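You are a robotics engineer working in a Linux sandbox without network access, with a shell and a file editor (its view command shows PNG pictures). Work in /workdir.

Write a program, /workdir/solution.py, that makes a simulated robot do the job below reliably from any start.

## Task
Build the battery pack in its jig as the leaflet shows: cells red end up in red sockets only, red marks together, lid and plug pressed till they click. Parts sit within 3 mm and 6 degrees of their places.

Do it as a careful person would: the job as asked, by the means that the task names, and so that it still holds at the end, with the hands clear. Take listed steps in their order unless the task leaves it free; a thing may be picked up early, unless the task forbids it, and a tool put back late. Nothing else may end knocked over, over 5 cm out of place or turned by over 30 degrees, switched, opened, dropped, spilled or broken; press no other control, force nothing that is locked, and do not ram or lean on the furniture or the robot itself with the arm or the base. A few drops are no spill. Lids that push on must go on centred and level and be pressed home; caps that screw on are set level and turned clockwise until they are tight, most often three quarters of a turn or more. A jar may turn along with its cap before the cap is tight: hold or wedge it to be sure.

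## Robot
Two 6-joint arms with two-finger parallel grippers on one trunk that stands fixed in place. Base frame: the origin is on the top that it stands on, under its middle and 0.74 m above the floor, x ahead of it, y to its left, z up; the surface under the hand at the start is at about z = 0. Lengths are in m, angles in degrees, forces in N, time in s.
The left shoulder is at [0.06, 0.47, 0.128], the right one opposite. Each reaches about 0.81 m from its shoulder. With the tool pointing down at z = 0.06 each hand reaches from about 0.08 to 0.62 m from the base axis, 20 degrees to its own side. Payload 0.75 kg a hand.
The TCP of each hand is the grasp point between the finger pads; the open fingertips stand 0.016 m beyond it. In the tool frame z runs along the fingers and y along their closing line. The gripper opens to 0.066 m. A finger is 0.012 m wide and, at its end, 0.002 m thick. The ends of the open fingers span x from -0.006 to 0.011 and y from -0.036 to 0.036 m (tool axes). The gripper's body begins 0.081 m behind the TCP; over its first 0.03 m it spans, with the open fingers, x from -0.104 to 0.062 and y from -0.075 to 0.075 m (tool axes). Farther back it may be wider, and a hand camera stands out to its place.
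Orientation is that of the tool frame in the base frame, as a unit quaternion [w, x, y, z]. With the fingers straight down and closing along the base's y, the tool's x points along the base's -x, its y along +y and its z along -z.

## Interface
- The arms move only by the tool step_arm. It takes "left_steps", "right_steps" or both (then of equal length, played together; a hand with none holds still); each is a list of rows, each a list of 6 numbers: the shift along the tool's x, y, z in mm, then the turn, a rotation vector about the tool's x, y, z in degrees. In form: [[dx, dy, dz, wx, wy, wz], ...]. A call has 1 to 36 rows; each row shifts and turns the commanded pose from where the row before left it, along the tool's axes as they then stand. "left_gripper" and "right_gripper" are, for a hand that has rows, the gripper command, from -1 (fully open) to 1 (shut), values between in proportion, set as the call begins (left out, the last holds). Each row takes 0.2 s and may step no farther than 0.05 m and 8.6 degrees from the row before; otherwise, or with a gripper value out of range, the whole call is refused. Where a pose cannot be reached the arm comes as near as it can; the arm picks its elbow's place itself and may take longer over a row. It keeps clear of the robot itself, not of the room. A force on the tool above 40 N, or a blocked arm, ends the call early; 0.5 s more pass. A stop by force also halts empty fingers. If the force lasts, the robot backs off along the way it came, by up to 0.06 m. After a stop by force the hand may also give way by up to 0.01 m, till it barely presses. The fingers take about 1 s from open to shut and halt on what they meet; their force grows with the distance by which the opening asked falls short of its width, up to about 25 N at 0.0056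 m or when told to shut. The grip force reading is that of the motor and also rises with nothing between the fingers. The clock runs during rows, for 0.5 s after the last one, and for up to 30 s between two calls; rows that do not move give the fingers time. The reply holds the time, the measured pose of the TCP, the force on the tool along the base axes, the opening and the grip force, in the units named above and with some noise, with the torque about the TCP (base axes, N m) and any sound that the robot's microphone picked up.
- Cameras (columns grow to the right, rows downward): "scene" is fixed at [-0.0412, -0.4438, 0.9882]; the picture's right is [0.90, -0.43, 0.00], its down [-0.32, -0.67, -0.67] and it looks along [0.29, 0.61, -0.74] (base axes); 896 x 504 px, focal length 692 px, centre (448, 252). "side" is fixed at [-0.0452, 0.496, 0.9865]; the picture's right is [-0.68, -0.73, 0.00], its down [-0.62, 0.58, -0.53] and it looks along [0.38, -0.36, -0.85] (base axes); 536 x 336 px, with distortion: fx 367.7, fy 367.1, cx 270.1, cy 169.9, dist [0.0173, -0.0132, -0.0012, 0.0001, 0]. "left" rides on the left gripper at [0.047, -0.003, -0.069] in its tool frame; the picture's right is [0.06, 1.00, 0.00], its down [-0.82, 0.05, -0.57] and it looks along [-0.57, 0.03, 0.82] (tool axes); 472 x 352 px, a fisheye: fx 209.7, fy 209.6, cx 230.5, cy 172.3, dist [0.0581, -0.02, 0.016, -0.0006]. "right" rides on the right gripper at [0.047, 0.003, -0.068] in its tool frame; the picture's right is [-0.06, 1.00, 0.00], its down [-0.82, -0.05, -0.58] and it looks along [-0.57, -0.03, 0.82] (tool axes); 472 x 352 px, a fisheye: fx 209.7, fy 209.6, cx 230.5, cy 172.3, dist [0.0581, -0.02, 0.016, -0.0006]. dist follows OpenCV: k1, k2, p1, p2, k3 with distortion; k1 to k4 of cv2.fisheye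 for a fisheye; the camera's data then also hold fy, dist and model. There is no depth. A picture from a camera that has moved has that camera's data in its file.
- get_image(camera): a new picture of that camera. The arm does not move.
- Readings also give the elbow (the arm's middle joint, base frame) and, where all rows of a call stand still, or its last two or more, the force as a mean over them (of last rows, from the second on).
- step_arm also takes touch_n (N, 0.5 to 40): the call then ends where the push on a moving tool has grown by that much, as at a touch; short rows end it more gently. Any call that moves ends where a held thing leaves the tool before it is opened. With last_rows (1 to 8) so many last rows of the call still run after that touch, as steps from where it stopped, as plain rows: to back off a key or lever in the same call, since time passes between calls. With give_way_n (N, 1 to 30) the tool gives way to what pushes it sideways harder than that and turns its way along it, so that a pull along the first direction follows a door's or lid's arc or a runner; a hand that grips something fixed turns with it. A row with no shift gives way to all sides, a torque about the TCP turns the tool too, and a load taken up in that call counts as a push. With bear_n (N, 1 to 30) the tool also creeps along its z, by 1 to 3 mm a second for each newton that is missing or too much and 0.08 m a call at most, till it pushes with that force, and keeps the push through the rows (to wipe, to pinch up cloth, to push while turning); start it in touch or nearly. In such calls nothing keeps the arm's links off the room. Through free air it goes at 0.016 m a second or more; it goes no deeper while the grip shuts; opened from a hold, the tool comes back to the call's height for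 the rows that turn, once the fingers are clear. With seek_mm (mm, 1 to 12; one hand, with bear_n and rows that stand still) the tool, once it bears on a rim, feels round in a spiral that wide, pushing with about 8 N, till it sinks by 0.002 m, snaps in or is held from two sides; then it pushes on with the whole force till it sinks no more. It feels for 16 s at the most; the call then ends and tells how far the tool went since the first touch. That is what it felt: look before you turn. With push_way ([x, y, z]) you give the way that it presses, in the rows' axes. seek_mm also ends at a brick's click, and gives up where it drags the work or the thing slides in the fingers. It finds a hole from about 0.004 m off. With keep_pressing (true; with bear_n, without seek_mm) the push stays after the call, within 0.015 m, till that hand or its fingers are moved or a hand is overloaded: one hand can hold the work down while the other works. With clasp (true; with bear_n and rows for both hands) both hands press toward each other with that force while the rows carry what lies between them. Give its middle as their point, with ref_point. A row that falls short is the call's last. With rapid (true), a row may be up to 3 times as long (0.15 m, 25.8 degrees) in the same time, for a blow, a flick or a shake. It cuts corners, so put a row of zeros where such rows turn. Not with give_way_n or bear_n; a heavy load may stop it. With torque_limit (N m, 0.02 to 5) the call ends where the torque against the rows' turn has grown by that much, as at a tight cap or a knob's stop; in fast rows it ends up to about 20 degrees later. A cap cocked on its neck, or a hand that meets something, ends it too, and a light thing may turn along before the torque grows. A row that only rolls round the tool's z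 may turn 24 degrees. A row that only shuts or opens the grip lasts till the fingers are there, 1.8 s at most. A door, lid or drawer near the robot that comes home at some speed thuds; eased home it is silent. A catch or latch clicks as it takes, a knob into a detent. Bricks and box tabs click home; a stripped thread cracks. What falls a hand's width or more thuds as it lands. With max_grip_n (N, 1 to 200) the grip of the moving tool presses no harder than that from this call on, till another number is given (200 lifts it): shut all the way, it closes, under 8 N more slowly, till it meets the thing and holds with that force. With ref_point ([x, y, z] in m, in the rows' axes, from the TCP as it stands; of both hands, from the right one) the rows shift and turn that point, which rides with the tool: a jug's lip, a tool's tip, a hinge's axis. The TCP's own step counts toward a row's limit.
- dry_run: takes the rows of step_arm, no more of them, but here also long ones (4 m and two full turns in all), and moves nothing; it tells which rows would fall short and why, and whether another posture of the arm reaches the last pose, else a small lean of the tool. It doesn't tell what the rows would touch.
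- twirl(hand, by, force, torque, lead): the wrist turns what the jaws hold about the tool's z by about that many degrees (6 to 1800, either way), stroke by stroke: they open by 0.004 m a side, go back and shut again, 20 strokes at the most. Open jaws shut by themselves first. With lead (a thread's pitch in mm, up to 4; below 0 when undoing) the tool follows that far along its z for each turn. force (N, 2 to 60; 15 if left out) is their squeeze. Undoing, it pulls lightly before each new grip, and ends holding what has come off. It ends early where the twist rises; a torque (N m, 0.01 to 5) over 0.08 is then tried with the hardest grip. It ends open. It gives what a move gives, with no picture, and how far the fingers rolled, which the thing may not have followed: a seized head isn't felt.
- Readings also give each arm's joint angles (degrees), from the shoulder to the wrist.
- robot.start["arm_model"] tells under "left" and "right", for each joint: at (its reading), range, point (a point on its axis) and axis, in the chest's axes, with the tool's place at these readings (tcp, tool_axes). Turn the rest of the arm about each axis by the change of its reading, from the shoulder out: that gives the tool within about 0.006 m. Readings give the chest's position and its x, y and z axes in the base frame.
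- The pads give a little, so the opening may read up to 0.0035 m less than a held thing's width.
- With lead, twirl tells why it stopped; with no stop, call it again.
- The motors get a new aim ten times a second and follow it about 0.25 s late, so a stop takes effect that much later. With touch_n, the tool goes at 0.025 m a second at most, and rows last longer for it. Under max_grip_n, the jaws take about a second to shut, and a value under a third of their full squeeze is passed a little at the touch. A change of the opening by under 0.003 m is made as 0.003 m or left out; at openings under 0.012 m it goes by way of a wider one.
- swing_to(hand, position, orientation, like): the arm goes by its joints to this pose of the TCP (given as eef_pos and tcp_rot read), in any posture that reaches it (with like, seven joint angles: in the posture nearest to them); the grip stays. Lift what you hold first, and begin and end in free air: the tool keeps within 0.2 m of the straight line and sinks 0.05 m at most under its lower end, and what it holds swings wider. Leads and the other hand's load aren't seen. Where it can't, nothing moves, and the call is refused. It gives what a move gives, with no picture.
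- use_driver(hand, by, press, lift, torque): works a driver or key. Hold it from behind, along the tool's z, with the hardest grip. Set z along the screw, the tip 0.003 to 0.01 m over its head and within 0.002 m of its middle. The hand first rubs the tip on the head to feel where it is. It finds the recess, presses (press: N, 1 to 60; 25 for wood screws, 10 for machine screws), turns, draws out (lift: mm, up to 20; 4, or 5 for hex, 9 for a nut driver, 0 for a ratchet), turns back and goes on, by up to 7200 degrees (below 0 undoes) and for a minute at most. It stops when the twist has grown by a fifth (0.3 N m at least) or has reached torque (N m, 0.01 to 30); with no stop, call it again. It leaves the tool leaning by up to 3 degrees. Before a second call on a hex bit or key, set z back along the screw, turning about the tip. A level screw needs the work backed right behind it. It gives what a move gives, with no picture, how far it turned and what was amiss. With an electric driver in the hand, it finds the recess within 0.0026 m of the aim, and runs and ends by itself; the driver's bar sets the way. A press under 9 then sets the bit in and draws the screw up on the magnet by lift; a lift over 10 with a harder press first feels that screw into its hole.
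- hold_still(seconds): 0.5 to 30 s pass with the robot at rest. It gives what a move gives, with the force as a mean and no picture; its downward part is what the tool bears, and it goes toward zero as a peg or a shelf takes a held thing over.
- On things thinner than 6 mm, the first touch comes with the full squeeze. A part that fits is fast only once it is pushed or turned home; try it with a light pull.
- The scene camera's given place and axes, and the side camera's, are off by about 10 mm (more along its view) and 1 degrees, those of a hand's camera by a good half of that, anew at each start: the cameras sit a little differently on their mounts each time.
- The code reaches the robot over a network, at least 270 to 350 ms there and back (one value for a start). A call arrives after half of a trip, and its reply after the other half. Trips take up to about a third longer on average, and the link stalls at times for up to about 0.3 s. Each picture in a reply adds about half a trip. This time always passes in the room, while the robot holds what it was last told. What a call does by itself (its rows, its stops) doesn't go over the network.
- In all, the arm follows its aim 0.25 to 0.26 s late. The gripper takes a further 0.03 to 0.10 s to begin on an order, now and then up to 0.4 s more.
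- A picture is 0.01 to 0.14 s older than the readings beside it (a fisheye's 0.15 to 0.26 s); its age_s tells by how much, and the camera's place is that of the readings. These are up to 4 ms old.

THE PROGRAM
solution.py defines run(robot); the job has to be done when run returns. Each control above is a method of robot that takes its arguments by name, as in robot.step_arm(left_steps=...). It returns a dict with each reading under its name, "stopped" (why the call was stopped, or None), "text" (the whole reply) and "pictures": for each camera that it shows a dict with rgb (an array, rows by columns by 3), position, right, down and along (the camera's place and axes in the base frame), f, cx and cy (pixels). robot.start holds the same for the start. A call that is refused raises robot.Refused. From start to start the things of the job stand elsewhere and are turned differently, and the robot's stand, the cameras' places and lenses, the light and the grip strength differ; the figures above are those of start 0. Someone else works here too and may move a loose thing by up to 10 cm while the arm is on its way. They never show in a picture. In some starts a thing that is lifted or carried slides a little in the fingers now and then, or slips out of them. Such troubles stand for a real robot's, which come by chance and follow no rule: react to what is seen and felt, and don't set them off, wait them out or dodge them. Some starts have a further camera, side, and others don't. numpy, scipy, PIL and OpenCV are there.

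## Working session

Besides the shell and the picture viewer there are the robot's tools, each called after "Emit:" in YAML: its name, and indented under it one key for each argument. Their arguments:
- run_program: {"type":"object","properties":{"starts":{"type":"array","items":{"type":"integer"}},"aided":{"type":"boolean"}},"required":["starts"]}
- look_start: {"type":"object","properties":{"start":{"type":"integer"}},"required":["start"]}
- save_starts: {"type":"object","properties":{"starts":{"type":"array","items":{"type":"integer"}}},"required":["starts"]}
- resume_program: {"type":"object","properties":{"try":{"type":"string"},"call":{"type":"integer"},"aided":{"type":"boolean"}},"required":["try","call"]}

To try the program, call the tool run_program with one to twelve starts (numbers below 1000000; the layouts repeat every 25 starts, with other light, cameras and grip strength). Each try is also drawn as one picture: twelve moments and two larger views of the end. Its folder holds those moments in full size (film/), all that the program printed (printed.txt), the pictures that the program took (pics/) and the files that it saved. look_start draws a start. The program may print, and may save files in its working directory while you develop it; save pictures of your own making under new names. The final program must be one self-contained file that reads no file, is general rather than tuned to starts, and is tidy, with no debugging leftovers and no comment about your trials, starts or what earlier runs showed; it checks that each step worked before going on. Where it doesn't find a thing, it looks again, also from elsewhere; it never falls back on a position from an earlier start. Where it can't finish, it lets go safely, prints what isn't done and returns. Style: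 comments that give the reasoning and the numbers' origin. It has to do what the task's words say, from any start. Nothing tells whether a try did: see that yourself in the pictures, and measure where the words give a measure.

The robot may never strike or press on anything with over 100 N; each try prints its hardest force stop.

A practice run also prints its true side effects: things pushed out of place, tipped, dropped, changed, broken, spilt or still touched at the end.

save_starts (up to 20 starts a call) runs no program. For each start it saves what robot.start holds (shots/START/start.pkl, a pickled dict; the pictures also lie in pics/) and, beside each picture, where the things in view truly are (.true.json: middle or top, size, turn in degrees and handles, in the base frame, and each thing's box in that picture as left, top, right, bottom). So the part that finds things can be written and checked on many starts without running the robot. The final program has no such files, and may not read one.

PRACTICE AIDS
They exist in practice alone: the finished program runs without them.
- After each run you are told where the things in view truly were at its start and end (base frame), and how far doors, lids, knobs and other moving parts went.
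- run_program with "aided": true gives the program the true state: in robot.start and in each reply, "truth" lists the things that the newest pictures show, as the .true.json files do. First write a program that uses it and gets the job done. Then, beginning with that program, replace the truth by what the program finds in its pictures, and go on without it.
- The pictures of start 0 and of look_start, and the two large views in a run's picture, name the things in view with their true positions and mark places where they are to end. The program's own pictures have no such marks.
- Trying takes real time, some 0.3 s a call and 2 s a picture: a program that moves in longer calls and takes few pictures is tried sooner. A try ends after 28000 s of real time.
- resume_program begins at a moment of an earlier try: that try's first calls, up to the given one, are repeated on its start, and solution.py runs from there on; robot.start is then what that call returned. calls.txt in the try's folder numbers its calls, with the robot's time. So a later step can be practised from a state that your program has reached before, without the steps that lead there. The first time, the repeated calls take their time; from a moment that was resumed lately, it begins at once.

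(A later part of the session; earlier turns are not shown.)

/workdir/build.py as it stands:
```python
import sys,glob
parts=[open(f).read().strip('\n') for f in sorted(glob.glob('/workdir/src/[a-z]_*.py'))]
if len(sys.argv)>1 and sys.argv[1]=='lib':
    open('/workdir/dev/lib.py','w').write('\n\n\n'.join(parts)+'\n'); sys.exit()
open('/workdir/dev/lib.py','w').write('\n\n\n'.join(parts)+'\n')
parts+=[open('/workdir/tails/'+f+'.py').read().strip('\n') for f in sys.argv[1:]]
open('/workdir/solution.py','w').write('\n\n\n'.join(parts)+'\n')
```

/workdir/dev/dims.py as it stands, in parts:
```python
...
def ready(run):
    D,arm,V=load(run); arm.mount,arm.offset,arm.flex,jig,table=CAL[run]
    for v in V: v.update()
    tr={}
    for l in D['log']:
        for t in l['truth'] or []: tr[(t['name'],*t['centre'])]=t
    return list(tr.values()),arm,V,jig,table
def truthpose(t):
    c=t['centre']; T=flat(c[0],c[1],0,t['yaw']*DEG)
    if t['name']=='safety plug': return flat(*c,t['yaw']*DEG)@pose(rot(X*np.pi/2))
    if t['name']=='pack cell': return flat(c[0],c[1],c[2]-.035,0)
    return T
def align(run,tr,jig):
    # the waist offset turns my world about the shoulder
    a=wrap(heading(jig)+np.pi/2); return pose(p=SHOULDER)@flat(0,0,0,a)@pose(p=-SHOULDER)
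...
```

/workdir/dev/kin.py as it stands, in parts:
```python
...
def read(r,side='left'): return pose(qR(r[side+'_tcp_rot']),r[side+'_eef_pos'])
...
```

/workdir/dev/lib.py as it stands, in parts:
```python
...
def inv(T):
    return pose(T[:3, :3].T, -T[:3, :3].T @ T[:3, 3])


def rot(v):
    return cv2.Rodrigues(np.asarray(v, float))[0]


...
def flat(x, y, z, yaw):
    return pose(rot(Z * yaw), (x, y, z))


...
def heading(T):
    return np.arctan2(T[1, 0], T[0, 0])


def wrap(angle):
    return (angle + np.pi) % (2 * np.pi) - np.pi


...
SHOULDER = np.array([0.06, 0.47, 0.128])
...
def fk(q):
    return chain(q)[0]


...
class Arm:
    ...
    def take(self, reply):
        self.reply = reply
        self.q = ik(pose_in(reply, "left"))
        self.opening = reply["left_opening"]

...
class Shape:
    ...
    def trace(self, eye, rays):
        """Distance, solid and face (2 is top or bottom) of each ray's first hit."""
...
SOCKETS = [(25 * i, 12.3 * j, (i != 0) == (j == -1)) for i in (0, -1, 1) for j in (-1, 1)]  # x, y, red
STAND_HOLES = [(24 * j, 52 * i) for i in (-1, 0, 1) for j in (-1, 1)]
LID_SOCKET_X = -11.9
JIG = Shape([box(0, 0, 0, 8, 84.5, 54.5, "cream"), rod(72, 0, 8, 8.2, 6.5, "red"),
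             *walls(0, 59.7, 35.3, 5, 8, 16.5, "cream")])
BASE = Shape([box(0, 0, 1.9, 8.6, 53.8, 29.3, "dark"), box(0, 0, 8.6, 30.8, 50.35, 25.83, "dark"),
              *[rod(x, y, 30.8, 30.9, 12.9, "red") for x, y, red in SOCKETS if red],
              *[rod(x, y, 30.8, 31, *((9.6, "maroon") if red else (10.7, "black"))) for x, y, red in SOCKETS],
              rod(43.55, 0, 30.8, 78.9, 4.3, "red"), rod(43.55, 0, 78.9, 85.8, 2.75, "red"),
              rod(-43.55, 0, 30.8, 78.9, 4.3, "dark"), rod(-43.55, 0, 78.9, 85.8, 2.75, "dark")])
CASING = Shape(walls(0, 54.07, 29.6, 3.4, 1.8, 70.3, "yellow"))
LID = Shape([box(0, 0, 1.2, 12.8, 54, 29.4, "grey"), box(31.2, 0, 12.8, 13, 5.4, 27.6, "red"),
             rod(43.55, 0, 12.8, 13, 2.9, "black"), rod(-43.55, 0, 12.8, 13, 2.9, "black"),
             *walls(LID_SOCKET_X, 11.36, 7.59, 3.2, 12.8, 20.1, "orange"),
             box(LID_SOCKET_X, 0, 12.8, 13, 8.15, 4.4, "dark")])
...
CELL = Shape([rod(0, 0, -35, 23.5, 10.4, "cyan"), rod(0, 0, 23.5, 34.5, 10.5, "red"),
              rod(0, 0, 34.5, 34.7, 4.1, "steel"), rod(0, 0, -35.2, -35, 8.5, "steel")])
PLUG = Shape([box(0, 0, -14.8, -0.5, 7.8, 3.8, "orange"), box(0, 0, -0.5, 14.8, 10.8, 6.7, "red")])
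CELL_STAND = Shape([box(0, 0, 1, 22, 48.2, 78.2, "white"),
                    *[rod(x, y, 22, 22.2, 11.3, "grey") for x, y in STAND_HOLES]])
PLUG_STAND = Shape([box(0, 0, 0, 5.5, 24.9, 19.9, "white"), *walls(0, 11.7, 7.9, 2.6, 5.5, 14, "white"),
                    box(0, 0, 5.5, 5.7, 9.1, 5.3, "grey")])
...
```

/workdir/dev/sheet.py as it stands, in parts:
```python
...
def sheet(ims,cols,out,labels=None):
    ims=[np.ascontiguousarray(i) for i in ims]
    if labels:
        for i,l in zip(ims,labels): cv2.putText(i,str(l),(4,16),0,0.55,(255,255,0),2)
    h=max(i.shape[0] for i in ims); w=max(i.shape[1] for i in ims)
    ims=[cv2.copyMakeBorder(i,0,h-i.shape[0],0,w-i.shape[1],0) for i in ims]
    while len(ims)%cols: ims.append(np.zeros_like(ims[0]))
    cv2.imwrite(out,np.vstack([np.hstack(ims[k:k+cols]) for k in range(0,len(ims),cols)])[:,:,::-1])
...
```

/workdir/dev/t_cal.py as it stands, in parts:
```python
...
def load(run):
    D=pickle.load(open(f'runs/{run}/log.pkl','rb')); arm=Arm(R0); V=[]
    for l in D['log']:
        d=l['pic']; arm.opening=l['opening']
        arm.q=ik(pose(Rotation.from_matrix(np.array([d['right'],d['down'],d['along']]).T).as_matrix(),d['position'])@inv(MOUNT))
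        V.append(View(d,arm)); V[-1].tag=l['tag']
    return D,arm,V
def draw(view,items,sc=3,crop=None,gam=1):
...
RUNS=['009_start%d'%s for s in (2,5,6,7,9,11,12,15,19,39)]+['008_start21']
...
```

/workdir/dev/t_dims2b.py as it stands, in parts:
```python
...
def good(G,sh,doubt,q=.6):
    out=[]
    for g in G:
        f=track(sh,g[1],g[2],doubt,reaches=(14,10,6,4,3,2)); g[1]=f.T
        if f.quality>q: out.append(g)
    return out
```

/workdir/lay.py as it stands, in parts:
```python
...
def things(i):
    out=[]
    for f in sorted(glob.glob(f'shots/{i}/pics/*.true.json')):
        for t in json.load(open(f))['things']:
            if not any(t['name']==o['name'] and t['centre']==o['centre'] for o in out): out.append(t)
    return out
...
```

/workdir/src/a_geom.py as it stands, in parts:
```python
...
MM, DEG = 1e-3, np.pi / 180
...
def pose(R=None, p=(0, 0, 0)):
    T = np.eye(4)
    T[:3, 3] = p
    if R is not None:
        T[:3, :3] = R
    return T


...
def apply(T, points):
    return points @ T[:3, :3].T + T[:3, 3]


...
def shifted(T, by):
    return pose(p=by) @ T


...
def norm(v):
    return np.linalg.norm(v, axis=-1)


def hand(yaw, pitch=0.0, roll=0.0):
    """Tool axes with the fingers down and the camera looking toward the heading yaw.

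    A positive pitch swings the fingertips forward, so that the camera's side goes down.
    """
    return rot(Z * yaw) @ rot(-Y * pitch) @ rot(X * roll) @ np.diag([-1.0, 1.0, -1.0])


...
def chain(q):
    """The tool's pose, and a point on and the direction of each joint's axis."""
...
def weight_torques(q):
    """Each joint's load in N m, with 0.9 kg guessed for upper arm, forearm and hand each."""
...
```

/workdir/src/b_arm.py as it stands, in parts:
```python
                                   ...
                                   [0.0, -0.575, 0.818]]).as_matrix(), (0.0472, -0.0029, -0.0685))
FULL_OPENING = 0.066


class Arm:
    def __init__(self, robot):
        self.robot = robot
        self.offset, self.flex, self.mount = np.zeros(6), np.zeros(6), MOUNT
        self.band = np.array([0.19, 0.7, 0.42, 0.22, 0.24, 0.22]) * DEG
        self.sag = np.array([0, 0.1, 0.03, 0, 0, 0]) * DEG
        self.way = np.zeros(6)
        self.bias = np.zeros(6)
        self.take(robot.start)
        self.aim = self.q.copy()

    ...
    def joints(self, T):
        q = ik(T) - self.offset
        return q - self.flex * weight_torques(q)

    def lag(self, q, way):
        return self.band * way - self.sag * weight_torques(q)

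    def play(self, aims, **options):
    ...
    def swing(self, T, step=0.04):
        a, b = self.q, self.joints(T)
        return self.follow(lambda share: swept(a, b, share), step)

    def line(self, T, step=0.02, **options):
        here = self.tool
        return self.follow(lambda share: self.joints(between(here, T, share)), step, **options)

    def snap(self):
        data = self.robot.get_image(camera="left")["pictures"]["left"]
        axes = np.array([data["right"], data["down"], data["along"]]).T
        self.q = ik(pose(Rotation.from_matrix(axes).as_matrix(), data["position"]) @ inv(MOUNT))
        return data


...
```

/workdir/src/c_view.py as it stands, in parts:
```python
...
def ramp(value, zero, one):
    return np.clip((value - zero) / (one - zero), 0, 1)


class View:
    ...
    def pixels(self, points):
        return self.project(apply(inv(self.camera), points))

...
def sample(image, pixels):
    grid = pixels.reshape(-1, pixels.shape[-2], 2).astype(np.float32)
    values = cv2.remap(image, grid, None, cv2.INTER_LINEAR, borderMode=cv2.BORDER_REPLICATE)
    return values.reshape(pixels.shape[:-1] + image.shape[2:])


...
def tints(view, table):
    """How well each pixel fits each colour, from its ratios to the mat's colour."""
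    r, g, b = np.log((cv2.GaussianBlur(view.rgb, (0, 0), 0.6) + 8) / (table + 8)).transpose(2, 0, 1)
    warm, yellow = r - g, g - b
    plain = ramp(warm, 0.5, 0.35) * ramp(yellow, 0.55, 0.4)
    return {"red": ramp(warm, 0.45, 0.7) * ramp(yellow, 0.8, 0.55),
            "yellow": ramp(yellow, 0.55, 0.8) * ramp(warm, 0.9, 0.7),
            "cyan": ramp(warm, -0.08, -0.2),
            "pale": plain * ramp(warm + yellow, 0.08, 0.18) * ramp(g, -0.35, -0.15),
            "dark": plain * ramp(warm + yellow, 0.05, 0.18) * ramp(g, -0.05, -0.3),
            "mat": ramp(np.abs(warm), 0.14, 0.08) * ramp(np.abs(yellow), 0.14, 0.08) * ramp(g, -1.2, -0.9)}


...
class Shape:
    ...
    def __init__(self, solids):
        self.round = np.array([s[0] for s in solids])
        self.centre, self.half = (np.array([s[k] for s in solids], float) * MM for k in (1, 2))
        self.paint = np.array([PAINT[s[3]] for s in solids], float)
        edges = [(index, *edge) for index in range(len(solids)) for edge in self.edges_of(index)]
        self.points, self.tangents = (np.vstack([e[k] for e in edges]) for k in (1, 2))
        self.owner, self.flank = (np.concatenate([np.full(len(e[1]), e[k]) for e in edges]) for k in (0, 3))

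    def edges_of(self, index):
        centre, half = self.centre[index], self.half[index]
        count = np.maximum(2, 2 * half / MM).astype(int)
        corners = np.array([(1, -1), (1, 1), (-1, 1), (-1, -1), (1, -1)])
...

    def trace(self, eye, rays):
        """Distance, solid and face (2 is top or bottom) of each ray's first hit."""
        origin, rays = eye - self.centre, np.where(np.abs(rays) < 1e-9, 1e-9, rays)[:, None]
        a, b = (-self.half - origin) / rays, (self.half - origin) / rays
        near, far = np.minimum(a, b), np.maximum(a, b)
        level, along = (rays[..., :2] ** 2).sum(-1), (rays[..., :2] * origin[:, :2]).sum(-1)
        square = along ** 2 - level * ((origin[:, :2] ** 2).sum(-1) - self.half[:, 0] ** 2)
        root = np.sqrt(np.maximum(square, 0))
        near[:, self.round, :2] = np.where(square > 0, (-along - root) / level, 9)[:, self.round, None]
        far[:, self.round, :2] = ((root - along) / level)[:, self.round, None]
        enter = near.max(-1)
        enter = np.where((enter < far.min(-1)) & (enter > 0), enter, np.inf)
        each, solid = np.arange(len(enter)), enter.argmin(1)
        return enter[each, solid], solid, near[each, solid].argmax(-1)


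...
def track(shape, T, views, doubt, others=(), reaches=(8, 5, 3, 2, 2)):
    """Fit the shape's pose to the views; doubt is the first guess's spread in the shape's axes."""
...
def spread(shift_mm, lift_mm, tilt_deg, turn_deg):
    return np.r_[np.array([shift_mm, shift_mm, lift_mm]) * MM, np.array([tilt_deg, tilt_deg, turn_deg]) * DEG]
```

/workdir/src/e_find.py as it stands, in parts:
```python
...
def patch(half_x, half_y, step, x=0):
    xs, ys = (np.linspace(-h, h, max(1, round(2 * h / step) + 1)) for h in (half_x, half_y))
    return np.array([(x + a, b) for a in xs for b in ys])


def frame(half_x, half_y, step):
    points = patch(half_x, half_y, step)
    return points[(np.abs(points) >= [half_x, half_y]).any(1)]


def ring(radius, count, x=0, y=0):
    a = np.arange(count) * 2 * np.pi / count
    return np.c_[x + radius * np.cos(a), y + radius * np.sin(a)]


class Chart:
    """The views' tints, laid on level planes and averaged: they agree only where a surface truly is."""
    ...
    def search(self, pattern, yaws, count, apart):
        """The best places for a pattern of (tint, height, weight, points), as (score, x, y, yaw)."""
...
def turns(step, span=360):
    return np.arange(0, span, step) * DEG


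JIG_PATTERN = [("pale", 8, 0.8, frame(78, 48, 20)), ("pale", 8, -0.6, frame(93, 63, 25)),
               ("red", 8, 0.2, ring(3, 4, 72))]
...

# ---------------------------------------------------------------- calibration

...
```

```bash
cd /workdir; python - <<'EOF'
s=open('src/b_arm.py').read()
s=s.replace('''        self.band = np.array([0.19, 0.7, 0.42, 0.22, 0.24, 0.22]) * DEG
        self.sag = np.array([0, 0.1, 0.03, 0, 0, 0]) * DEG
''','')
s=s.replace('''FULL_OPENING = 0.066
''','''FULL_OPENING = 0.066
# How far a joint trails its aim, measured over many moves: by friction, which grows with the
# joint's load in N m, and by sag under that load.
FRICTION = np.array([0.12, 0.15, 0.15, 0.15, 0.16, 0.22]) * DEG
FRICTION_PER_LOAD = 0.07 * DEG
SAG_PER_LOAD = np.array([0, 0.12, 0.1, 0.1, 0.1, 0]) * DEG
''')
s=s.replace('''        return self.band * way - self.sag * weight_torques(q)
''','''        load = weight_torques(q)
        return (FRICTION + FRICTION_PER_LOAD * np.abs(load)) * way - SAG_PER_LOAD * load
''')
s=s.replace('''    def snap(self):''','''    def settle(self, T, point, close=0.35 * MM, tries=8):
        goal = self.joints(T)
        for _ in range(tries):
            tool, points, axes = chain(self.q)
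            effect = np.c_[np.cross(axes, apply(tool, point) - points) * [1, 1, 0.3], axes * [0.02, 0.02, 0.06]]
            error = goal - self.q
            self.trace.append((norm(error @ effect), error / DEG))
            if norm(error @ effect) < close:
                return True
            options = []
            for use in itertools.product((0, 1), repeat=6):
                use = np.array(use, bool)
                step = np.zeros(6)
                if use.any():
                    step[use] = np.linalg.lstsq(effect[use].T, error @ effect, rcond=None)[0]
                noise = norm(effect) * JUMP * use
                options.append((norm((error - step) @ effect) ** 2 + noise @ noise + 1e-4 * step @ step, step))
            step = min(options, key=lambda o: o[0])[1]
            way = np.where(step != 0, np.sign(step), self.way)
            aim = self.aim + step + 0.8 * (self.lag(self.q, way) - self.lag(self.q, self.way))
            self.way = way
            q0 = self.q
            self.play([aim, aim])
            self.steps.append((step / DEG, (self.q - q0) / DEG))
        return False

    def snap(self):''')
s=s.replace("FRICTION_PER_LOAD = ","JUMP = np.full(6, 0.04 * DEG)\nFRICTION_PER_LOAD = ")
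s=s.replace("        self.bias = np.zeros(6)\n","        self.bias = np.zeros(6)\n        self.trace, self.steps = [], []\n")
open('src/b_arm.py','w').write(s)
s=open('src/a_geom.py').read(); open('src/a_geom.py','w').write("import itertools\n\n"+s)
EOF
cat > tails/settle.py <<'EOF'
import pickle
def run(robot):
    arm=Arm(robot); rng=np.random.default_rng(0); OUT=[]; P=np.array([0,0,.07])
    for k in range(14):
        T=pose(hand(-np.pi/2+rng.normal()*.1),(.34+rng.normal()*.015,.22+rng.normal()*.015,.15))
        arm.swing(shifted(T,Z*.04)); arm.line(T); arm.trace=[]; arm.steps=[]
        ok=arm.settle(T,P,tries=10); rec=dict(ok=ok,trace=arm.trace,steps=arm.steps,T=T); A=arm.tool; Q=[arm.q.copy()]
        if k%2:
            for i in range(1,4): arm.line(shifted(A,-Z*.002*i)); Q.append(arm.q.copy())
        else:
            for i in range(1,4):
                way=arm.way.copy(); way[1]=1; aim=arm.aim+arm.lag(arm.q,way)-arm.lag(arm.q,arm.way); aim[1]+=.002/.37; arm.way=way; arm.play([aim,aim]); Q.append(arm.q.copy())
        rec['Q']=Q; OUT.append(rec)
    pickle.dump(OUT,open('log.pkl','wb'))
EOF
python build.py settle
```

```text
(no output)
```

Emit:
run_program:
  starts: [9,2]
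  aided: true

```text
start 9: the program ran to its end; ended at 254 s after 193 calls; force stops 0; side effects: none; picture: runs/010_start9/film.png
truly, at the start (base frame, m): pack base middle [0.455, 0.191, 0.043], turned 122.0 degrees; pack cell middle [0.212, 0.281, 0.035], turned -117.0 degrees; pack cell middle [0.209, 0.39, 0.04], turned -88.0 degrees; pack cell middle [0.188, 0.459, 0.035], turned -37.0 degrees; pack cell middle [0.263, 0.344, 0.04], turned -88.0 degrees; pack cell middle [0.472, 0.305, 0.035], turned 98.0 degrees; pack cell middle [0.313, 0.394, 0.04], turned -88.0 degrees; pack casing middle [0.131, 0.132, 0.035], turned 107.0 degrees; contact lid middle [0.433, -0.033, 0.01], turned -114.0 degrees; safety plug middle [0.423, 0.39, 0.013], turned -40.0 degrees; leaflet middle [0.629, -0.505, 0.133], turned -90.0 degrees; motor arm middle [0.408, -0.273, 0.018], turned -86.0 degrees; motor arm middle [0.337, -0.273, 0.018], turned -89.0 degrees; cell stand middle [0.262, 0.368, 0.011], turned -88.0 degrees; motor arm middle [0.265, -0.273, 0.018], turned -93.0 degrees; plug stand middle [0.437, 0.367, 0.007], turned -98.0 degrees
truly, at the end (base frame, m): pack base middle [0.455, 0.191, 0.043], turned 122.0 degrees; pack cell middle [0.212, 0.281, 0.035], turned -117.0 degrees; pack cell middle [0.209, 0.39, 0.04], turned -88.0 degrees; pack cell middle [0.188, 0.459, 0.035], turned -37.0 degrees; pack cell middle [0.263, 0.344, 0.04], turned -88.0 degrees; pack cell middle [0.472, 0.305, 0.035], turned 98.0 degrees; pack cell middle [0.313, 0.394, 0.04], turned -88.0 degrees; pack casing middle [0.131, 0.132, 0.035], turned 107.0 degrees; contact lid middle [0.433, -0.033, 0.01], turned -114.0 degrees; safety plug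 middle [0.423, 0.39, 0.013], turned -40.0 degrees; cell stand middle [0.262, 0.368, 0.011], turned -88.0 degrees; plug stand middle [0.437, 0.367, 0.007], turned -98.0 degrees; leaflet middle [0.629, -0.505, 0.133], turned -90.0 degrees; motor arm middle [0.408, -0.273, 0.018], turned -86.0 degrees; motor arm middle [0.337, -0.273, 0.018], turned -89.0 degrees; motor arm middle [0.265, -0.273, 0.018], turned -93.0 degrees

start 2: the program ran to its end; ended at 256 s after 189 calls; force stops 0; side effects: none; picture: runs/010_start2/film.png
truly, at the start (base frame, m): pack base middle [0.256, 0.06, 0.043], turned 160.0 degrees; pack cell middle [0.173, 0.225, 0.035], turned 0.0 degrees; pack cell middle [0.298, 0.414, 0.04], turned -90.0 degrees; pack cell middle [0.458, 0.461, 0.035], turned -119.0 degrees; pack cell middle [0.35, 0.366, 0.04], turned -90.0 degrees; pack cell middle [0.514, 0.25, 0.035], turned -168.0 degrees; pack cell middle [0.402, 0.414, 0.04], turned -90.0 degrees; pack casing middle [0.485, -0.018, 0.035], turned 13.0 degrees; contact lid middle [0.37, 0.028, 0.01], turned -87.0 degrees; safety plug middle [0.496, 0.325, 0.007], turned 179.0 degrees; cell stand middle [0.35, 0.39, 0.011], turned -90.0 degrees; motor arm middle [0.387, -0.273, 0.018], turned -89.0 degrees; motor arm middle [0.458, -0.273, 0.018], turned -86.0 degrees; motor arm middle [0.315, -0.273, 0.018], turned -93.0 degrees; leaflet middle [0.679, -0.505, 0.133], turned -90.0 degrees; motor arm middle [0.252, -0.273, 0.018], turned -88.0 degrees
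truly, at the end (base frame, m): pack base middle [0.256, 0.06, 0.043], turned 160.0 degrees; pack cell middle [0.173, 0.225, 0.035], turned 0.0 degrees; pack cell middle [0.298, 0.414, 0.04], turned -90.0 degrees; pack cell middle [0.458, 0.461, 0.035], turned -119.0 degrees; pack cell middle [0.35, 0.366, 0.04], turned -90.0 degrees; pack cell middle [0.514, 0.25, 0.035], turned -168.0 degrees; pack cell middle [0.402, 0.414, 0.04], turned -90.0 degrees; pack casing middle [0.485, -0.018, 0.035], turned 13.0 degrees; contact lid middle [0.37, 0.028, 0.01], turned -87.0 degrees; safety plug middle [0.496, 0.325, 0.007], turned 179.0 degrees; cell stand middle [0.35, 0.39, 0.011], turned -90.0 degrees; plug stand middle [0.485, 0.375, 0.007], turned -90.0 degrees; motor arm middle [0.387, -0.273, 0.018], turned -89.0 degrees; motor arm middle [0.458, -0.273, 0.018], turned -86.0 degrees; motor arm middle [0.315, -0.273, 0.018], turned -93.0 degrees; leaflet middle [0.679, -0.505, 0.133], turned -90.0 degrees
```

```bash
cd /workdir/dev; cat > t_settle.py <<'EOF'
from lib import *; import pickle,glob,sys
np.set_printoptions(precision=1,suppress=True,linewidth=190)
S=[]
for run in sorted(glob.glob('runs/%s_*'%sys.argv[1])):
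    for k,r in enumerate(pickle.load(open(run+'/log.pkl','rb'))):
        P=[apply(fk(q),np.array([0,0,.07])) for q in r['Q']]; u=P[0]-SHOULDER; u[2]=0; u/=norm(u); B=np.array([u,np.cross(Z,u),Z])
        print('line' if k%2 else 'shld',*[B@(p-P[0])*1e3 for p in P[1:]],'|',np.array([t[0] for t in r['trace']])*1e3); S+=r['steps']
np.set_printoptions(precision=2)
S=np.array(S)
for j in range(6):
    m=S[:,0,j]!=0; print(j,'n',m.sum(),'want',np.median(abs(S[m,0,j])).round(2),'got/want',np.percentile(S[m,1,j]/S[m,0,j],[10,30,50,70,90]) if m.any() else '','err sd',np.std(S[m,1,j]-S[m,0,j]).round(2),'idle sd',np.std(S[~m,1,j]).round(3),np.mean(S[~m,1,j]).round(3))
EOF
python t_settle.py 010
```

```text
shld [-0.7  0.3 -3.4] [-0.4  0.6 -6.3] [-0.5  0.9 -6.7] | [1.1 1.4 0.5 0.5 0.4 0.4 0.5 0.6 0.7 0.6]
line [ 0.1 -0.1 -1.8] [-1.3  0.1 -3.3] [-0.2 -0.3 -7.5] | [0.7 1.1 0.7 0.8 0.9 0.5 1.6 0.9 0.3]
shld [ 0.4  0.2 -1.5] [ 0.3  0.2 -4.2] [-0.5  0.  -6.5] | [2.  0.8 0.5 0.7 0.3]
line [-1.1  0.1 -3.1] [ 0.6 -0.2 -4.3] [ 0.1  1.2 -5.4] | [1.  0.7 0.8 1.  0.5 0.7 0.9 1.5 0.8 1. ]
shld [ 0.2  2.3 -1.1] [ 0.8  2.  -2.6] [-0.7  2.1 -6.4] | [1.  3.  0.5 0.8 1.  0.7 0.6 0.5 0.3]
line [ 1.5 -0.4 -2.5] [ 0.2  1.3 -4.7] [-0.4  0.6 -5.6] | [1.1 1.1 1.  1.2 1.6 1.  0.9 1.6 1.1 1. ]
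shld [-0.1  0.  -1. ] [-1.3 -0.1 -4.7] [-1.2 -0.  -5.6] | [3.6 2.5 0.5 0.5 0.6 1.6 0.9 3.  1.  1.2]
line [ 0.8  0.1 -2.1] [-0.7  0.  -4.2] [-0.4 -0.2 -6.2] | [1.2 0.5 0.4 0.5 0.4 0.6 1.1 0.9 0.4 0.4]
shld [-0.3 -0.9 -2.4] [-0.  -0.7 -4.1] [ 0.1 -0.4 -6.7] | [1.8 1.3 0.9 0.3]
line [ 1.3  0.1 -3.2] [ 0.5 -0.4 -3.8] [-0.4 -0.  -5.4] | [1.4 0.7 0.7 1.  0.7 0.9 1.5 0.9 1.  0.7]
shld [ 0.2 -1.4  0. ] [-0.2 -1.6 -4.2] [-1.  -1.2 -7.8] | [0.9 0.9 1.3 0.7 1.8 0.6 0.5 1.6 1.4 1.6]
line [ 0.8  0.  -2.7] [ 0.3 -0.4 -4.3] [-0.6 -1.4 -5.6] | [1.1 1.  0.7 1.7 0.7 0.4 0.6 0.2]
shld [-1.3  0.1 -3.4] [-0.9  0.  -3.9] [-1.1  0.1 -6.3] | [1.4 0.5 1.  1.1 0.5 0.4 0.4 1.  0.4 0.3]
line [-0.9 -0.1 -2.8] [-0.  -0.1 -4.3] [ 0.8  0.  -5.6] | [0.9 1.9 1.  0.9 0.8 1.7 0.4 1.8 0.9 0.8]
shld [ 0.5  1.  -1.7] [ 1.1  1.1 -4.1] [ 0.7  1.1 -5. ] | [0.4 0.7 0.6 0.8 1.4 0.5 2.7 1.5 1.  0.8]
line [ 0.2 -0.1 -3.1] [-0.1 -0.9 -4. ] [-0.5 -0.2 -6.8] | [1.2 1.6 1.2 1.8 0.9 1.4 0.8 0.8 0.8 0.6]
shld [ 0.5 -0.7 -0.7] [ 0.5 -0.1 -2.7] [ 0.4  0.1 -6.1] | [2.6 1.5 0.5 0.5 1.4 0.7 1.  0.5 0.6 0.6]
line [-0.1 -0.1 -3.5] [-0.3  0.  -3.7] [ 0.4 -0.5 -5.6] | [0.8 0.9 1.5 0.3]
shld [ 0.3 -0.  -0.3] [-1.3 -0.1 -4.7] [-1.1 -0.1 -5. ] | [1.9 1.8 0.7 0.5 0.4 2.2 1.8 1.4 1.  1.1]
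line [ 0.7 -0.6 -1.7] [ 0.4  0.1 -5.2] [-1.4  0.8 -6.5] | [1.5 0.5 1.3 2.7 1.2 2.2 0.6 0.5 0.3]
shld [-0.2  0.7 -0.2] [-0.4  0.9 -3.4] [-0.3  0.5 -4.4] | [1.7 2.  1.9 1.6 0.5 0.5 0.8 0.2]
line [-0.4  1.3 -3.1] [-0.9 -0.2 -4.9] [ 0.9  0.8 -5.9] | [1.8 1.4 3.  2.  1.  0.7 0.9 0.7 1.2 1.5]
shld [-0.9 -0.4 -3.3] [-0.8 -0.2 -4.4] [-0.2 -0.2 -5.4] | [1.7 0.8 1.6 1.1 2.2 2.2 1.5 0.9 0.4 2. ]
line [-0.   0.6 -1.1] [ 0.5 -0.4 -3.8] [-1.2  0.1 -8. ] | [0.8 1.7 1.2 0.7 1.3 1.1 1.1 0.5 1.  0.4]
shld [-1.4  0.2 -2.3] [-2.5  0.2 -4.8] [-2.6  0.4 -6. ] | [0.9 1.2 3.4 1.9 0.4 0.3]
line [ 0.8  0.4 -1. ] [-0.6 -1.  -5. ] [-1.5 -0.6 -7.6] | [1.4 1.4 0.5 1.  0.7 2.3 1.2 1.1 0.9 1.4]
shld [-0.2 -1.2 -1.4] [-1.2 -0.9 -3.6] [-0.5 -1.2 -4.4] | [0.8 1.9 1.  0.7 1.5 0.9 0.8 1.2 0.8 1.3]
line [ 1.7 -0.4 -2. ] [ 0.2 -0.4 -3.3] [-0.8 -0.3 -6.3] | [1.  1.5 1.3 0.9 0.7 2.1 1.3 2.1 1.3 0.9]
0 n 1 want 0.37 got/want [0.88 0.88 0.88 0.88 0.88] err sd 0.0 idle sd 0.059 -0.0
1 n 193 want 0.14 got/want [-0.3   0.14  0.37  0.89  1.97] err sd 0.15 idle sd 0.114 0.015
2 n 1 want 0.28 got/want [2.07 2.07 2.07 2.07 2.07] err sd 0.0 idle sd 0.086 0.03
3 n 187 want 0.13 got/want [-0.    0.73  1.18  1.82  3.05] err sd 0.16 idle sd 0.128 0.018
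4 n 189 want 0.13 got/want [-0.36  0.35  0.96  1.63  3.54] err sd 0.19 idle sd 0.19 -0.003
5 n 210 want 0.18 got/want [-0.04  0.94  1.49  2.13  4.09] err sd 0.24 idle sd 0.204 0.106
```

```bash
cd /workdir; cat > tails/creep.py <<'EOF'
def run(robot):
    np.set_printoptions(precision=2,suppress=True,linewidth=200)
    arm=Arm(robot); T=pose(hand(-np.pi/2),(.34,.22,.15))
    arm.swing(shifted(T,Z*.04)); arm.line(T); q0=arm.q.copy()
    def series(name,n,f):
        Q=[]; t=arm.reply['time']
        for i in range(n): f(i); Q.append((arm.q-q0)/DEG)
        print(name,round((arm.reply['time']-t)/n,2)); print('\n'.join(' '.join('%3d'%round(v*100) for v in r) for r in np.array(Q).T))
    series('zero rows',10,lambda i:arm.play([arm.aim,arm.aim]))
    series('hold',6,lambda i:arm.take(robot.hold_still(seconds=1.5)))
    def stepj(j,d):
        a=arm.aim.copy(); a[j]+=d*DEG; arm.play([a,a])
    series('q5 +.05',20,lambda i:stepj(4,.05))
    series('q1 +.05',20,lambda i:stepj(0,.05))
    def dith(i):
        a=arm.aim.copy(); arm.play([a+arm.lag(arm.q,np.ones(6))*0+s*np.array([.2,.9,.6,.3,.3,.4])*DEG for s in (1,-.8,.6,-.4,.2,0,0)])
    series('dither',8,dith)
    print(robot.step_arm(left_steps=[[0]*6]*2)['text'])
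EOF
python build.py creep
```

```text
(no output)
```

Emit:
run_program:
  starts: [9]
  aided: true

```text
start 9: the program ran to its end; ended at 101 s after 67 calls; force stops 0; side effects: none; picture: runs/011_start9/film.png
truly, at the start (base frame, m): pack base middle [0.455, 0.191, 0.043], turned 122.0 degrees; pack cell middle [0.212, 0.281, 0.035], turned -117.0 degrees; pack cell middle [0.209, 0.39, 0.04], turned -88.0 degrees; pack cell middle [0.188, 0.459, 0.035], turned -37.0 degrees; pack cell middle [0.263, 0.344, 0.04], turned -88.0 degrees; pack cell middle [0.472, 0.305, 0.035], turned 98.0 degrees; pack cell middle [0.313, 0.394, 0.04], turned -88.0 degrees; pack casing middle [0.131, 0.132, 0.035], turned 107.0 degrees; contact lid middle [0.433, -0.033, 0.01], turned -114.0 degrees; safety plug middle [0.423, 0.39, 0.013], turned -40.0 degrees; leaflet middle [0.629, -0.505, 0.133], turned -90.0 degrees; motor arm middle [0.408, -0.273, 0.018], turned -86.0 degrees; motor arm middle [0.337, -0.273, 0.018], turned -89.0 degrees; cell stand middle [0.262, 0.368, 0.011], turned -88.0 degrees; motor arm middle [0.265, -0.273, 0.018], turned -93.0 degrees; plug stand middle [0.437, 0.367, 0.007], turned -98.0 degrees
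truly, at the end (base frame, m): pack base middle [0.455, 0.191, 0.043], turned 122.0 degrees; pack cell middle [0.212, 0.281, 0.035], turned -117.0 degrees; pack cell middle [0.209, 0.39, 0.04], turned -88.0 degrees; pack cell middle [0.188, 0.459, 0.035], turned -37.0 degrees; pack cell middle [0.263, 0.344, 0.04], turned -88.0 degrees; pack cell middle [0.472, 0.305, 0.035], turned 98.0 degrees; pack cell middle [0.313, 0.394, 0.04], turned -88.0 degrees; pack casing middle [0.131, 0.132, 0.035], turned 107.0 degrees; contact lid middle [0.433, -0.033, 0.01], turned -114.0 degrees; safety plug middle [0.423, 0.39, 0.013], turned -40.0 degrees; cell stand middle [0.262, 0.368, 0.011], turned -88.0 degrees; plug stand middle [0.437, 0.367, 0.007], turned -98.0 degrees; leaflet middle [0.629, -0.505, 0.133], turned -90.0 degrees; motor arm middle [0.408, -0.273, 0.018], turned -86.0 degrees; motor arm middle [0.337, -0.273, 0.018], turned -89.0 degrees; leaflet middle [0.629, 0.196, 0.133], turned -90.0 degrees
zero rows 1.23
  7   7   2   3   2   9   3   3   3   3
  1   1   6   5   4  12  12  10  10  11
  5   7   8  11  14   9  10  15  17  18
-12 -12   1   1   1 -10   1   1   1   1
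 -5  -7  -3  -5  -7   3   1  -2  -4  -6
 10  10   2   3   2  12   3   3   3   3
hold 2.33
  9  10   1   2   2   2
 16  16  15  14  15  16
 13  17  12  15  18  19
-10 -10   2   2   2   2
  6   2   7   5   1  -1
 -5  -4  -8  -7  -7  -7
q5 +.05 1.23
  2   3   3   3   3   3   5   5   4   9  11  11  11  11  14  14  12  11  11  11
 23  22  22  25  25  22  21  21  20  28  28  26  24  24  25  25  33  31  31  31
 10  13  13  16  16  19  22  23  26  17  17  22  25  26  23  23  13  14  14  14
  3   3   3  -8  -8  -8  -8  -8  -8 -19 -19 -31 -31 -31 -17 -17 -15 -15 -15 -15
 13  11  11  18  18  17  15  26  24  36  36  34  33  32  67  67  92  94  94  94
 -7  -6  -6   5   5   6   7   7   6  14  16   3  19  19  18  18  16  15  15  15
q1 +.05 1.23
 11  15  15  16  25  23  26  48  49  50  50  51  57  60  60  66  84  84  84  85
 31  25  25  26  26  30  31  38  37  33  33  34  39  37  37  38  43  43  43  42
 14  20  20  19  17  13  13   2   5   8   8   5  -2   1   2   2  -5  -5  -5  -4
-15 -15 -15 -15 -15 -15 -15 -26 -26 -26 -26 -26 -26 -26 -26 -26 -26 -26 -26 -26
 94  94  94  94  96  95  95 111 109 110 110 112 114 113 111 111 113 113 113 113
 15   3   3   4  12  -5  -3   5   6   8   8   9  -1   1   1   7  -7  -7  -7  -6
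dither 2.24
122 116 110 100 105 102 114 113
 64  68  72  75  72  81  86  91
 -8  -4   3   0   0 -26 -25 -20
-23 -23 -24 -22 -23 -24 -24 -22
118 121  99 133 114 130 102 125
 15   8   3 -25 -19 -22   6   4
time: 100.7
left_eef_pos: [0.3417, 0.227, 0.1441]
left_tcp_rot: [-0.016, 0.7, 0.714, -0.003]
left_ft_force: [-3.6, 2.5, -2.1]
left_mean force: [-3.53, 3.34, -2.17]
left_ft_torque: [-0.08, -0.13, -0.02]
left_opening: 0.0659
left_gripper_force: 0.0
left_joint angles: [40.7, 5.6, 0.0, 99.3, 0.1, 76.9, -48.2]
left_elbow: [0.1269, 0.412, 0.4211]
right_eef_pos: [0.3952, -0.4694, 0.2029]
right_tcp_rot: [-0.006, -0.002, 1.0, 0.002]
right_ft_force: [0.3, 0.6, 1.2]
right_mean force: [0.04, -0.03, -0.11]
right_ft_torque: [-0.01, -0.01, 0.02]
right_opening: 0.0659
right_gripper_force: 0.1
right_joint angles: [-0.1, -3.9, 0.0, 99.4, 0.2, 85.2, -0.3]
right_elbow: [0.099, -0.4699, 0.4308]
left joints allow a turn about the tool's z of: [120.0, -220.0]
chest position: [0.0, 0.0002, 0.1281]
chest axes: [[1.0, 0.0, 0.0], [0.0, 1.0, 0.0], [0.0, 0.0, 1.0]]
```

```bash
cd /workdir
python - <<'EOF'
s=open('src/e_find.py').read()
a=s.index('JIG_PATTERN = '); b=s.index('# ---------------------------------------------------------------- calibration')
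new='''def discs(places, radius, count):
    return np.vstack([ring(radius, count, x, y) for x, y in places])


class Kind:
    """A thing in one way of resting: its model, its pose over its spot on the table, and its look.

    The pattern lists (tints, height in mm, weight, points in mm); a perfect match scores 1.
    """

    def __init__(self, name, shape, pattern, yaws, rest=np.eye(4), doubt=spread(4, 2, 1, 8), least=0.4):
        self.name, self.shape, self.pattern, self.yaws = name, shape, pattern, yaws
        self.rest, self.least = rest, least
        axes = np.abs(rest[:3, :3].T)
        self.doubt = np.r_[axes @ doubt[:3], axes @ doubt[3:]]


ON_ITS_SIDE = rot(Y * np.pi / 2) @ rot(Z * np.pi / 2)
RED_SOCKETS = [(x, y) for x, y, red in SOCKETS if red]
BLACK_SOCKETS = [(x, y) for x, y, red in SOCKETS if not red]
THE_JIG = Kind("jig", JIG, [("pale", 8, 0.8, frame(78, 48, 20)), ("pale", 8, -0.6, frame(93, 63, 25)),
                            ("red", 8, 0.2, ring(3, 4, 72))], turns(10))
KINDS = [
    Kind("cell stand", CELL_STAND, [("pale", 22, 1, frame(42, 72, 20)), ("pale", 22, -0.6, frame(56, 86, 20)),
                                    ("pale", 22, -0.3, discs(STAND_HOLES, 4, 3))], turns(6, 180), least=0.3),
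    Kind("plug stand", PLUG_STAND, [("pale", 6, 1, frame(20, 15, 10)), ("pale", 6, -1, frame(33, 28, 12))],
         turns(10, 180)),
    Kind("base", BASE, [("dark pale", 31, 0.4, frame(46, 22, 14)), ("red", 31, 0.4, discs(RED_SOCKETS, 11, 6)),
                        ("red", 31, -0.3, discs(BLACK_SOCKETS, 7, 3)), ("red", 66, 0.2, ring(0, 1, 43.5)),
                        ("mat", 31, -0.4, patch(44, 20, 20))], turns(8)),
    Kind("casing", CASING, [("yellow", 70, 0.5, frame(52, 28, 13)), ("yellow", 2, 0.5, frame(52, 28, 13)),
                            ("yellow", 70, -0.4, frame(60, 36, 15)), ("yellow", 2, -0.2, frame(60, 36, 15))],
         turns(6, 180)),
    Kind("lid", LID, [("dark pale", 13, 0.4, frame(48, 24, 16)), ("red", 13, 0.3, patch(0, 22, 11, 31)),
                      ("yellow", 20, 0.3, frame(10, 6, 6) + [LID_SOCKET_X, 0]),
                      ("dark red", 13, -0.3, frame(61, 36, 20))], turns(8)),
    Kind("cell", CELL, [("red", 70, 0.6, ring(7.5, 8)), ("cyan red", 36, 0.4, ring(5, 4)),
                        ("red", 70, -0.5, ring(17, 10))], turns(360), pose(p=Z * 0.036), spread(4, 3, 1, 1)),
    Kind("cell", CELL, [("cyan", 44, 0.7, ring(6, 6)), ("cyan pale dark", 74, 0.3, ring(8, 8)),
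                        ("cyan", 44, -0.4, ring(24, 10)), ("red", 70, -1, ring(7.5, 8))],
         turns(360), pose(rot(X * np.pi), Z * 0.039), spread(4, 3, 1, 1), least=0.3),
    Kind("cell", CELL, [("cyan", 12, 0.6, patch(24, 5, 8, -6)), ("red", 12, 0.4, patch(2, 5, 4, 29)),
                        ("cyan red", 12, -0.6, frame(43, 18, 12))],
         turns(10), pose(ON_ITS_SIDE, Z * 0.0105), spread(4, 5, 6, 8)),
    Kind("plug", PLUG, [("red", 16, 0.5, patch(4, 7, 4, 7)), ("yellow", 14, 0.5, patch(4, 4, 4, -7)),
                        ("red yellow", 15, -0.5, frame(22, 18, 9))],
         turns(15), pose(ON_ITS_SIDE, Z * 0.008), spread(4, 5, 12, 12)),
]
WANTED = {"cell stand": 1, "plug stand": 1, "base": 1, "casing": 1, "lid": 1, "cell": 6, "plug": 1}
BENCH = (0.0, -0.2), (0.66, 0.56)


class Thing:
    def __init__(self, name, shape, T, placed=False):
        self.name, self.shape, self.T, self.placed = name, shape, T, placed

    @property
    def middle(self):
        return apply(self.T, self.shape.middle)


def neighbours(things, T, but=None, within=0.15):
    return [(t.shape, t.T) for t in things if t is not but and norm(t.middle - T[:3, 3]) < within]


def best_views(views, point, count):
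    """The views that show the point, nearest first."""
    showing = [view for view in views if sample(view.clear, view.pixels(point[None]))[0] > 0.5]
    return sorted(showing, key=lambda view: norm(view.camera[:3, 3] - point))[:count]


def detect(chart, name, count, known, log=None):
    """Up to count things of that name: places with the right colours where the edges fit, too."""
    found = []
    for kind in [k for k in KINDS if k.name == name]:
        for score, x, y, yaw in chart.search(kind.pattern, kind.yaws, count + 2, 0.02):
            if score > kind.least:
                T = flat(x, y, 0, yaw) @ kind.rest
                views = best_views(chart.views, apply(T, kind.shape.middle), 4)
                fit = track(kind.shape, T, views, kind.doubt, neighbours(known, T), (5, 3, 2, 2))
                if log is not None: log.append((name, KINDS.index(kind), score, fit.quality, fit.count, Thing(name, kind.shape, fit.T)))
                if fit.quality > 0.45:
                    found.append((score + fit.quality, Thing(name, kind.shape, fit.T)))
    chosen = []
    for _, thing in sorted(found, key=lambda f: -f[0]):
        if len(chosen) < count and all(overlap(thing, other) < 0.25 for other in known + chosen):
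            chosen.append(thing)
    return chosen


def overlap(thing, other):
    """The share of a thing's edges that lie in or on another thing."""
    return np.mean(other.shape.distance(apply(inv(other.T) @ thing.T, thing.shape.sparse)) < 1 * MM) \\
        if thing.name != "cell" or other.name != "cell stand" else 0


'''
open('src/e_find.py','w').write(s[:a]+new+s[b:])
s=open('src/c_view.py').read()
s=s.replace('''for e in edges]) for k in (0, 3))
''','''for e in edges]) for k in (0, 3))
        self.sparse = self.points[np.unique(np.round(self.points / (5 * MM)), axis=0, return_index=True)[1]]
        self.middle = (self.points.min(0) + self.points.max(0)) / 2
        self.radius = norm(self.points - self.middle).max()
''')
s=s.replace('''    def trace(self, eye, rays):''','''    def distance(self, points):
        """From each point to the nearest solid; negative inside."""
        offset = np.abs(points[:, None] - self.centre)
        offset[:, self.round, 0] = norm(offset[:, self.round, :2])
        offset[:, self.round, 1] = 0
        offset -= self.half
        return (norm(np.maximum(offset, 0)) + np.minimum(offset.max(-1), 0)).min(1)

    def trace(self, eye, rays):''')
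open('src/c_view.py','w').write(s)
EOF
python build.py lib; cd dev; sed -i 's/JIG_PATTERN/THE_JIG.pattern/' t_cal.py; cat > t_det.py <<'EOF'
from dims import *
NM={'pack base':'base','pack casing':'casing','contact lid':'lid','safety plug':'plug','pack cell':'cell','cell stand':'cell stand','plug stand':'plug stand'}
stat={}
for run in (sys.argv[1:] or RUNS):
    tr,arm,V,jig,table=ready(run); A=align(run,tr,jig); t0=time.time()
    ch=Chart(V[:15],table,*BENCH); things=[Thing('jig',JIG,jig)]; log=[]
    for n,c in WANTED.items(): things+=detect(ch,n,c,things,log)
    msg=[]; good=set()
    for t in tr:
        if t['name'] not in NM: continue
        n=NM[t['name']]; c=apply(A,np.array(t['centre'])); m=[x for x in things if x.name==n and norm(x.middle-c)<.012]
        if n=='cell': m=[x for x in m if abs(x.T[2,2]-np.cos(t['tilt']*DEG))<.2]
        if n in('base','lid'): m=[x for x in m if abs(wrap(heading(x.T)-t['yaw']*DEG))<.1]
        if n=='plug': m=[x for x in m if x.T[:3,2]@truthpose(t)[:3,2]>.9]
        if not m: msg.append(('MISS',n,t['centre'],[(k,round(s,2),round(q,2),cn) for nn,k,s,q,cn,x in log if nn==n and norm(x.middle-c)<.02]))
        else: good.add(id(m[0].T)); stat.setdefault(n+' err',[]).append(norm(m[0].middle-c)*1e3)
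    for nn,k,s,q,cn,x in log:
        true=any(NM.get(t['name'])==nn and norm(x.middle-apply(A,np.array(t['centre'])))<.015 for t in tr)
        if id(x.T) in good: stat.setdefault(f'{nn}{k} true',[]).append((s,q))
        elif not true and q>.3: stat.setdefault(f'{nn}{k} false',[]).append((s,q))
    print(run,round(time.time()-t0,1),msg,[('FALSE',x.name,x.middle*1e3) for x in things[1:] if id(x.T) not in good])
for k in sorted(stat):
    v=np.array(stat[k]); print(k,len(v),'min',v.min(0).round(2),'med',np.median(v,0).round(2),'max',v.max(0).round(2))
EOF
python t_det.py
```

```text
009_start2 3.6 [] []
009_start5 3.4 [] []
009_start6 3.5 [] []
009_start7 3.6 [('MISS', 'cell', [0.282, 0.423, 0.04], [(6, 0.51, np.float64(0.23), 192), (6, 0.4, np.float64(0.22), 159)])] []
009_start9 3.5 [] []
009_start11 3.5 [('MISS', 'casing', [0.398, 0.201, 0.035], [])] []
009_start12 3.2 [('MISS', 'cell', [0.157, 0.321, 0.035], []), ('MISS', 'casing', [0.221, 0.172, 0.035], [])] []
009_start15 3.5 [('MISS', 'cell', [0.298, 0.414, 0.04], [(6, 0.66, np.float64(0.1), 205)])] []
009_start19 3.5 [] []
009_start39 3.5 [] []
008_start21 3.6 [] []
base err 11 min 1.68 med 4.84 max 9.42
base2 true 11 min [0.64 0.65] med [0.7 0.7] max [0.77 0.79]
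casing err 9 min 1.82 med 3.59 max 8.97
casing3 false 3 min [0.43 0.3 ] med [0.44 0.33] max [0.46 0.34]
casing3 true 9 min [0.45 0.56] med [0.49 0.67] max [0.59 0.85]
cell err 63 min 1.09 med 4.85 max 9.34
cell stand err 11 min 1.6 med 4.81 max 9.89
cell stand0 false 12 min [0.5 0.3] med [0.55 0.47] max [0.57 0.55]
cell stand0 true 11 min [0.87 0.71] med [0.93 0.81] max [0.95 0.83]
cell5 true 32 min [0.41 0.77] med [0.91 0.83] max [0.97 0.9 ]
cell6 true 31 min [0.46 0.46] med [0.61 0.64] max [0.81 0.74]
cell7 false 2 min [0.47 0.35] med [0.47 0.36] max [0.47 0.38]
lid err 11 min 1.25 med 4.74 max 9.27
lid4 false 1 min [0.43 0.42] med [0.43 0.42] max [0.43 0.42]
lid4 true 11 min [0.61 0.83] med [0.86 0.89] max [0.88 0.95]
plug err 11 min 1.14 med 4.32 max 10.49
plug stand err 11 min 1.14 med 5.04 max 9.23
plug stand1 false 2 min [0.61 0.3 ] med [0.61 0.3 ] max [0.61 0.31]
plug stand1 true 11 min [0.77 0.63] med [0.99 0.78] max [1.   0.85]
plug8 false 7 min [0.43 0.3 ] med [0.46 0.34] max [0.48 0.5 ]
plug8 true 11 min [0.68 0.59] med [0.9  0.75] max [0.97 0.92]
```

```bash
cd /workdir; python - <<'EOF'
s=open('src/e_find.py').read()
a=s.index('    Kind("casing"'); b=s.index('    Kind("lid"')
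s=s[:a]+'''    Kind("casing", CASING, [("yellow", 62, 0.3, frame(52, 28, 13)), ("yellow", 35, 0.4, frame(52, 28, 13)),
                            ("yellow", 8, 0.3, frame(52, 28, 13)), ("yellow", 70, -0.4, frame(62, 38, 15))],
         turns(6, 180)),
'''+s[b:]
s=s.replace('''[("cyan", 44, 0.7, ring(6, 6)), ("cyan pale dark", 74, 0.3, ring(8, 8)),
                        ("cyan", 44, -0.4, ring(24, 10)), ("red", 70, -1, ring(7.5, 8))]''','''[("cyan", 36, 0.6, ring(6, 6)), ("pale dark", 74, 0.4, ring(4, 6)),
                        ("cyan", 74, -0.4, ring(17, 10)), ("red", 70, -1, ring(7.5, 8))]''')
s=s.replace("neighbours(known, T), (5, 3, 2, 2))","neighbours(known, T))")
open('src/e_find.py','w').write(s)
s=open('src/c_view.py').read()
s=s.replace('"red": ramp(warm, 0.45, 0.7) * ramp(yellow, 0.8, 0.55)','"red": ramp(warm - yellow / 2, 0.22, 0.45)')
s=s.replace('"yellow": ramp(yellow, 0.55, 0.8) * ramp(warm, 0.9, 0.7)','"yellow": ramp(yellow, 0.4, 0.62) * ramp(warm - yellow / 2, 0.3, 0.15)')
open('src/c_view.py','w').write(s)
EOF
python build.py lib; cd dev; python t_det.py | grep -v ' err '
```

```text
009_start2 4.2 [] []
009_start5 3.7 [] []
009_start6 3.6 [] []
009_start7 3.8 [] []
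009_start9 3.8 [] []
009_start11 3.9 [] []
009_start12 4.1 [('MISS', 'casing', [0.221, 0.172, 0.035], [(3, 0.69, np.float64(0.44), 990), (3, 0.5, np.float64(0.33), 1168)])] []
009_start15 3.8 [] []
009_start19 3.8 [] []
009_start39 3.7 [] []
008_start21 3.8 [] []
base2 true 11 min [0.71 0.65] med [0.76 0.7 ] max [0.79 0.79]
casing3 false 14 min [0.5  0.31] med [0.6  0.37] max [0.68 0.54]
casing3 true 10 min [0.76 0.56] med [0.82 0.66] max [0.87 0.85]
cell stand0 false 12 min [0.5  0.39] med [0.55 0.47] max [0.57 0.55]
cell stand0 true 11 min [0.87 0.71] med [0.93 0.81] max [0.95 0.83]
cell5 true 33 min [0.5  0.69] med [0.94 0.82] max [0.99 0.9 ]
cell6 true 33 min [0.58 0.46] med [0.71 0.64] max [0.87 0.76]
cell7 false 2 min [0.47 0.33] med [0.48 0.35] max [0.48 0.38]
lid4 false 1 min [0.49 0.43] med [0.49 0.43] max [0.49 0.43]
lid4 true 11 min [0.87 0.83] med [0.92 0.89] max [0.94 0.95]
plug stand1 false 2 min [0.61 0.3 ] med [0.61 0.31] max [0.61 0.31]
plug stand1 true 11 min [0.77 0.63] med [0.99 0.78] max [1.   0.85]
plug8 false 7 min [0.44 0.36] med [0.46 0.4 ] max [0.48 0.55]
plug8 true 11 min [0.84 0.57] med [0.93 0.77] max [0.99 0.93]
```

```bash
cd /workdir/dev; python - <<'EOF'
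from dims import *
tr,arm,V,jig,table=ready('009_start12')
ch=Chart(V[:15],table,*BENCH); log=[]; detect(ch,'casing',1,[],log); t=log[0][5]; print(log[0][:5],t.T[:3,3],heading(t.T)/DEG, ch.search(KINDS[3].pattern,KINDS[3].yaws,1,.02))
ims=[draw(v,[(CASING,t.T)],2,420) for v in best_views(V[:15],t.middle,4)]
sheet(ims,4,'/tmp/s.png')
EOF
```

```text
('casing', 3, 0.6869344711303711, np.float64(0.44343434343434346), 990) [ 0.21  0.17 -0.  ] 111.42263710576304 [(0.6869344711303711, np.float64(0.21), np.float64(0.17000000000000032), np.float64(1.9896753472735358))]
```

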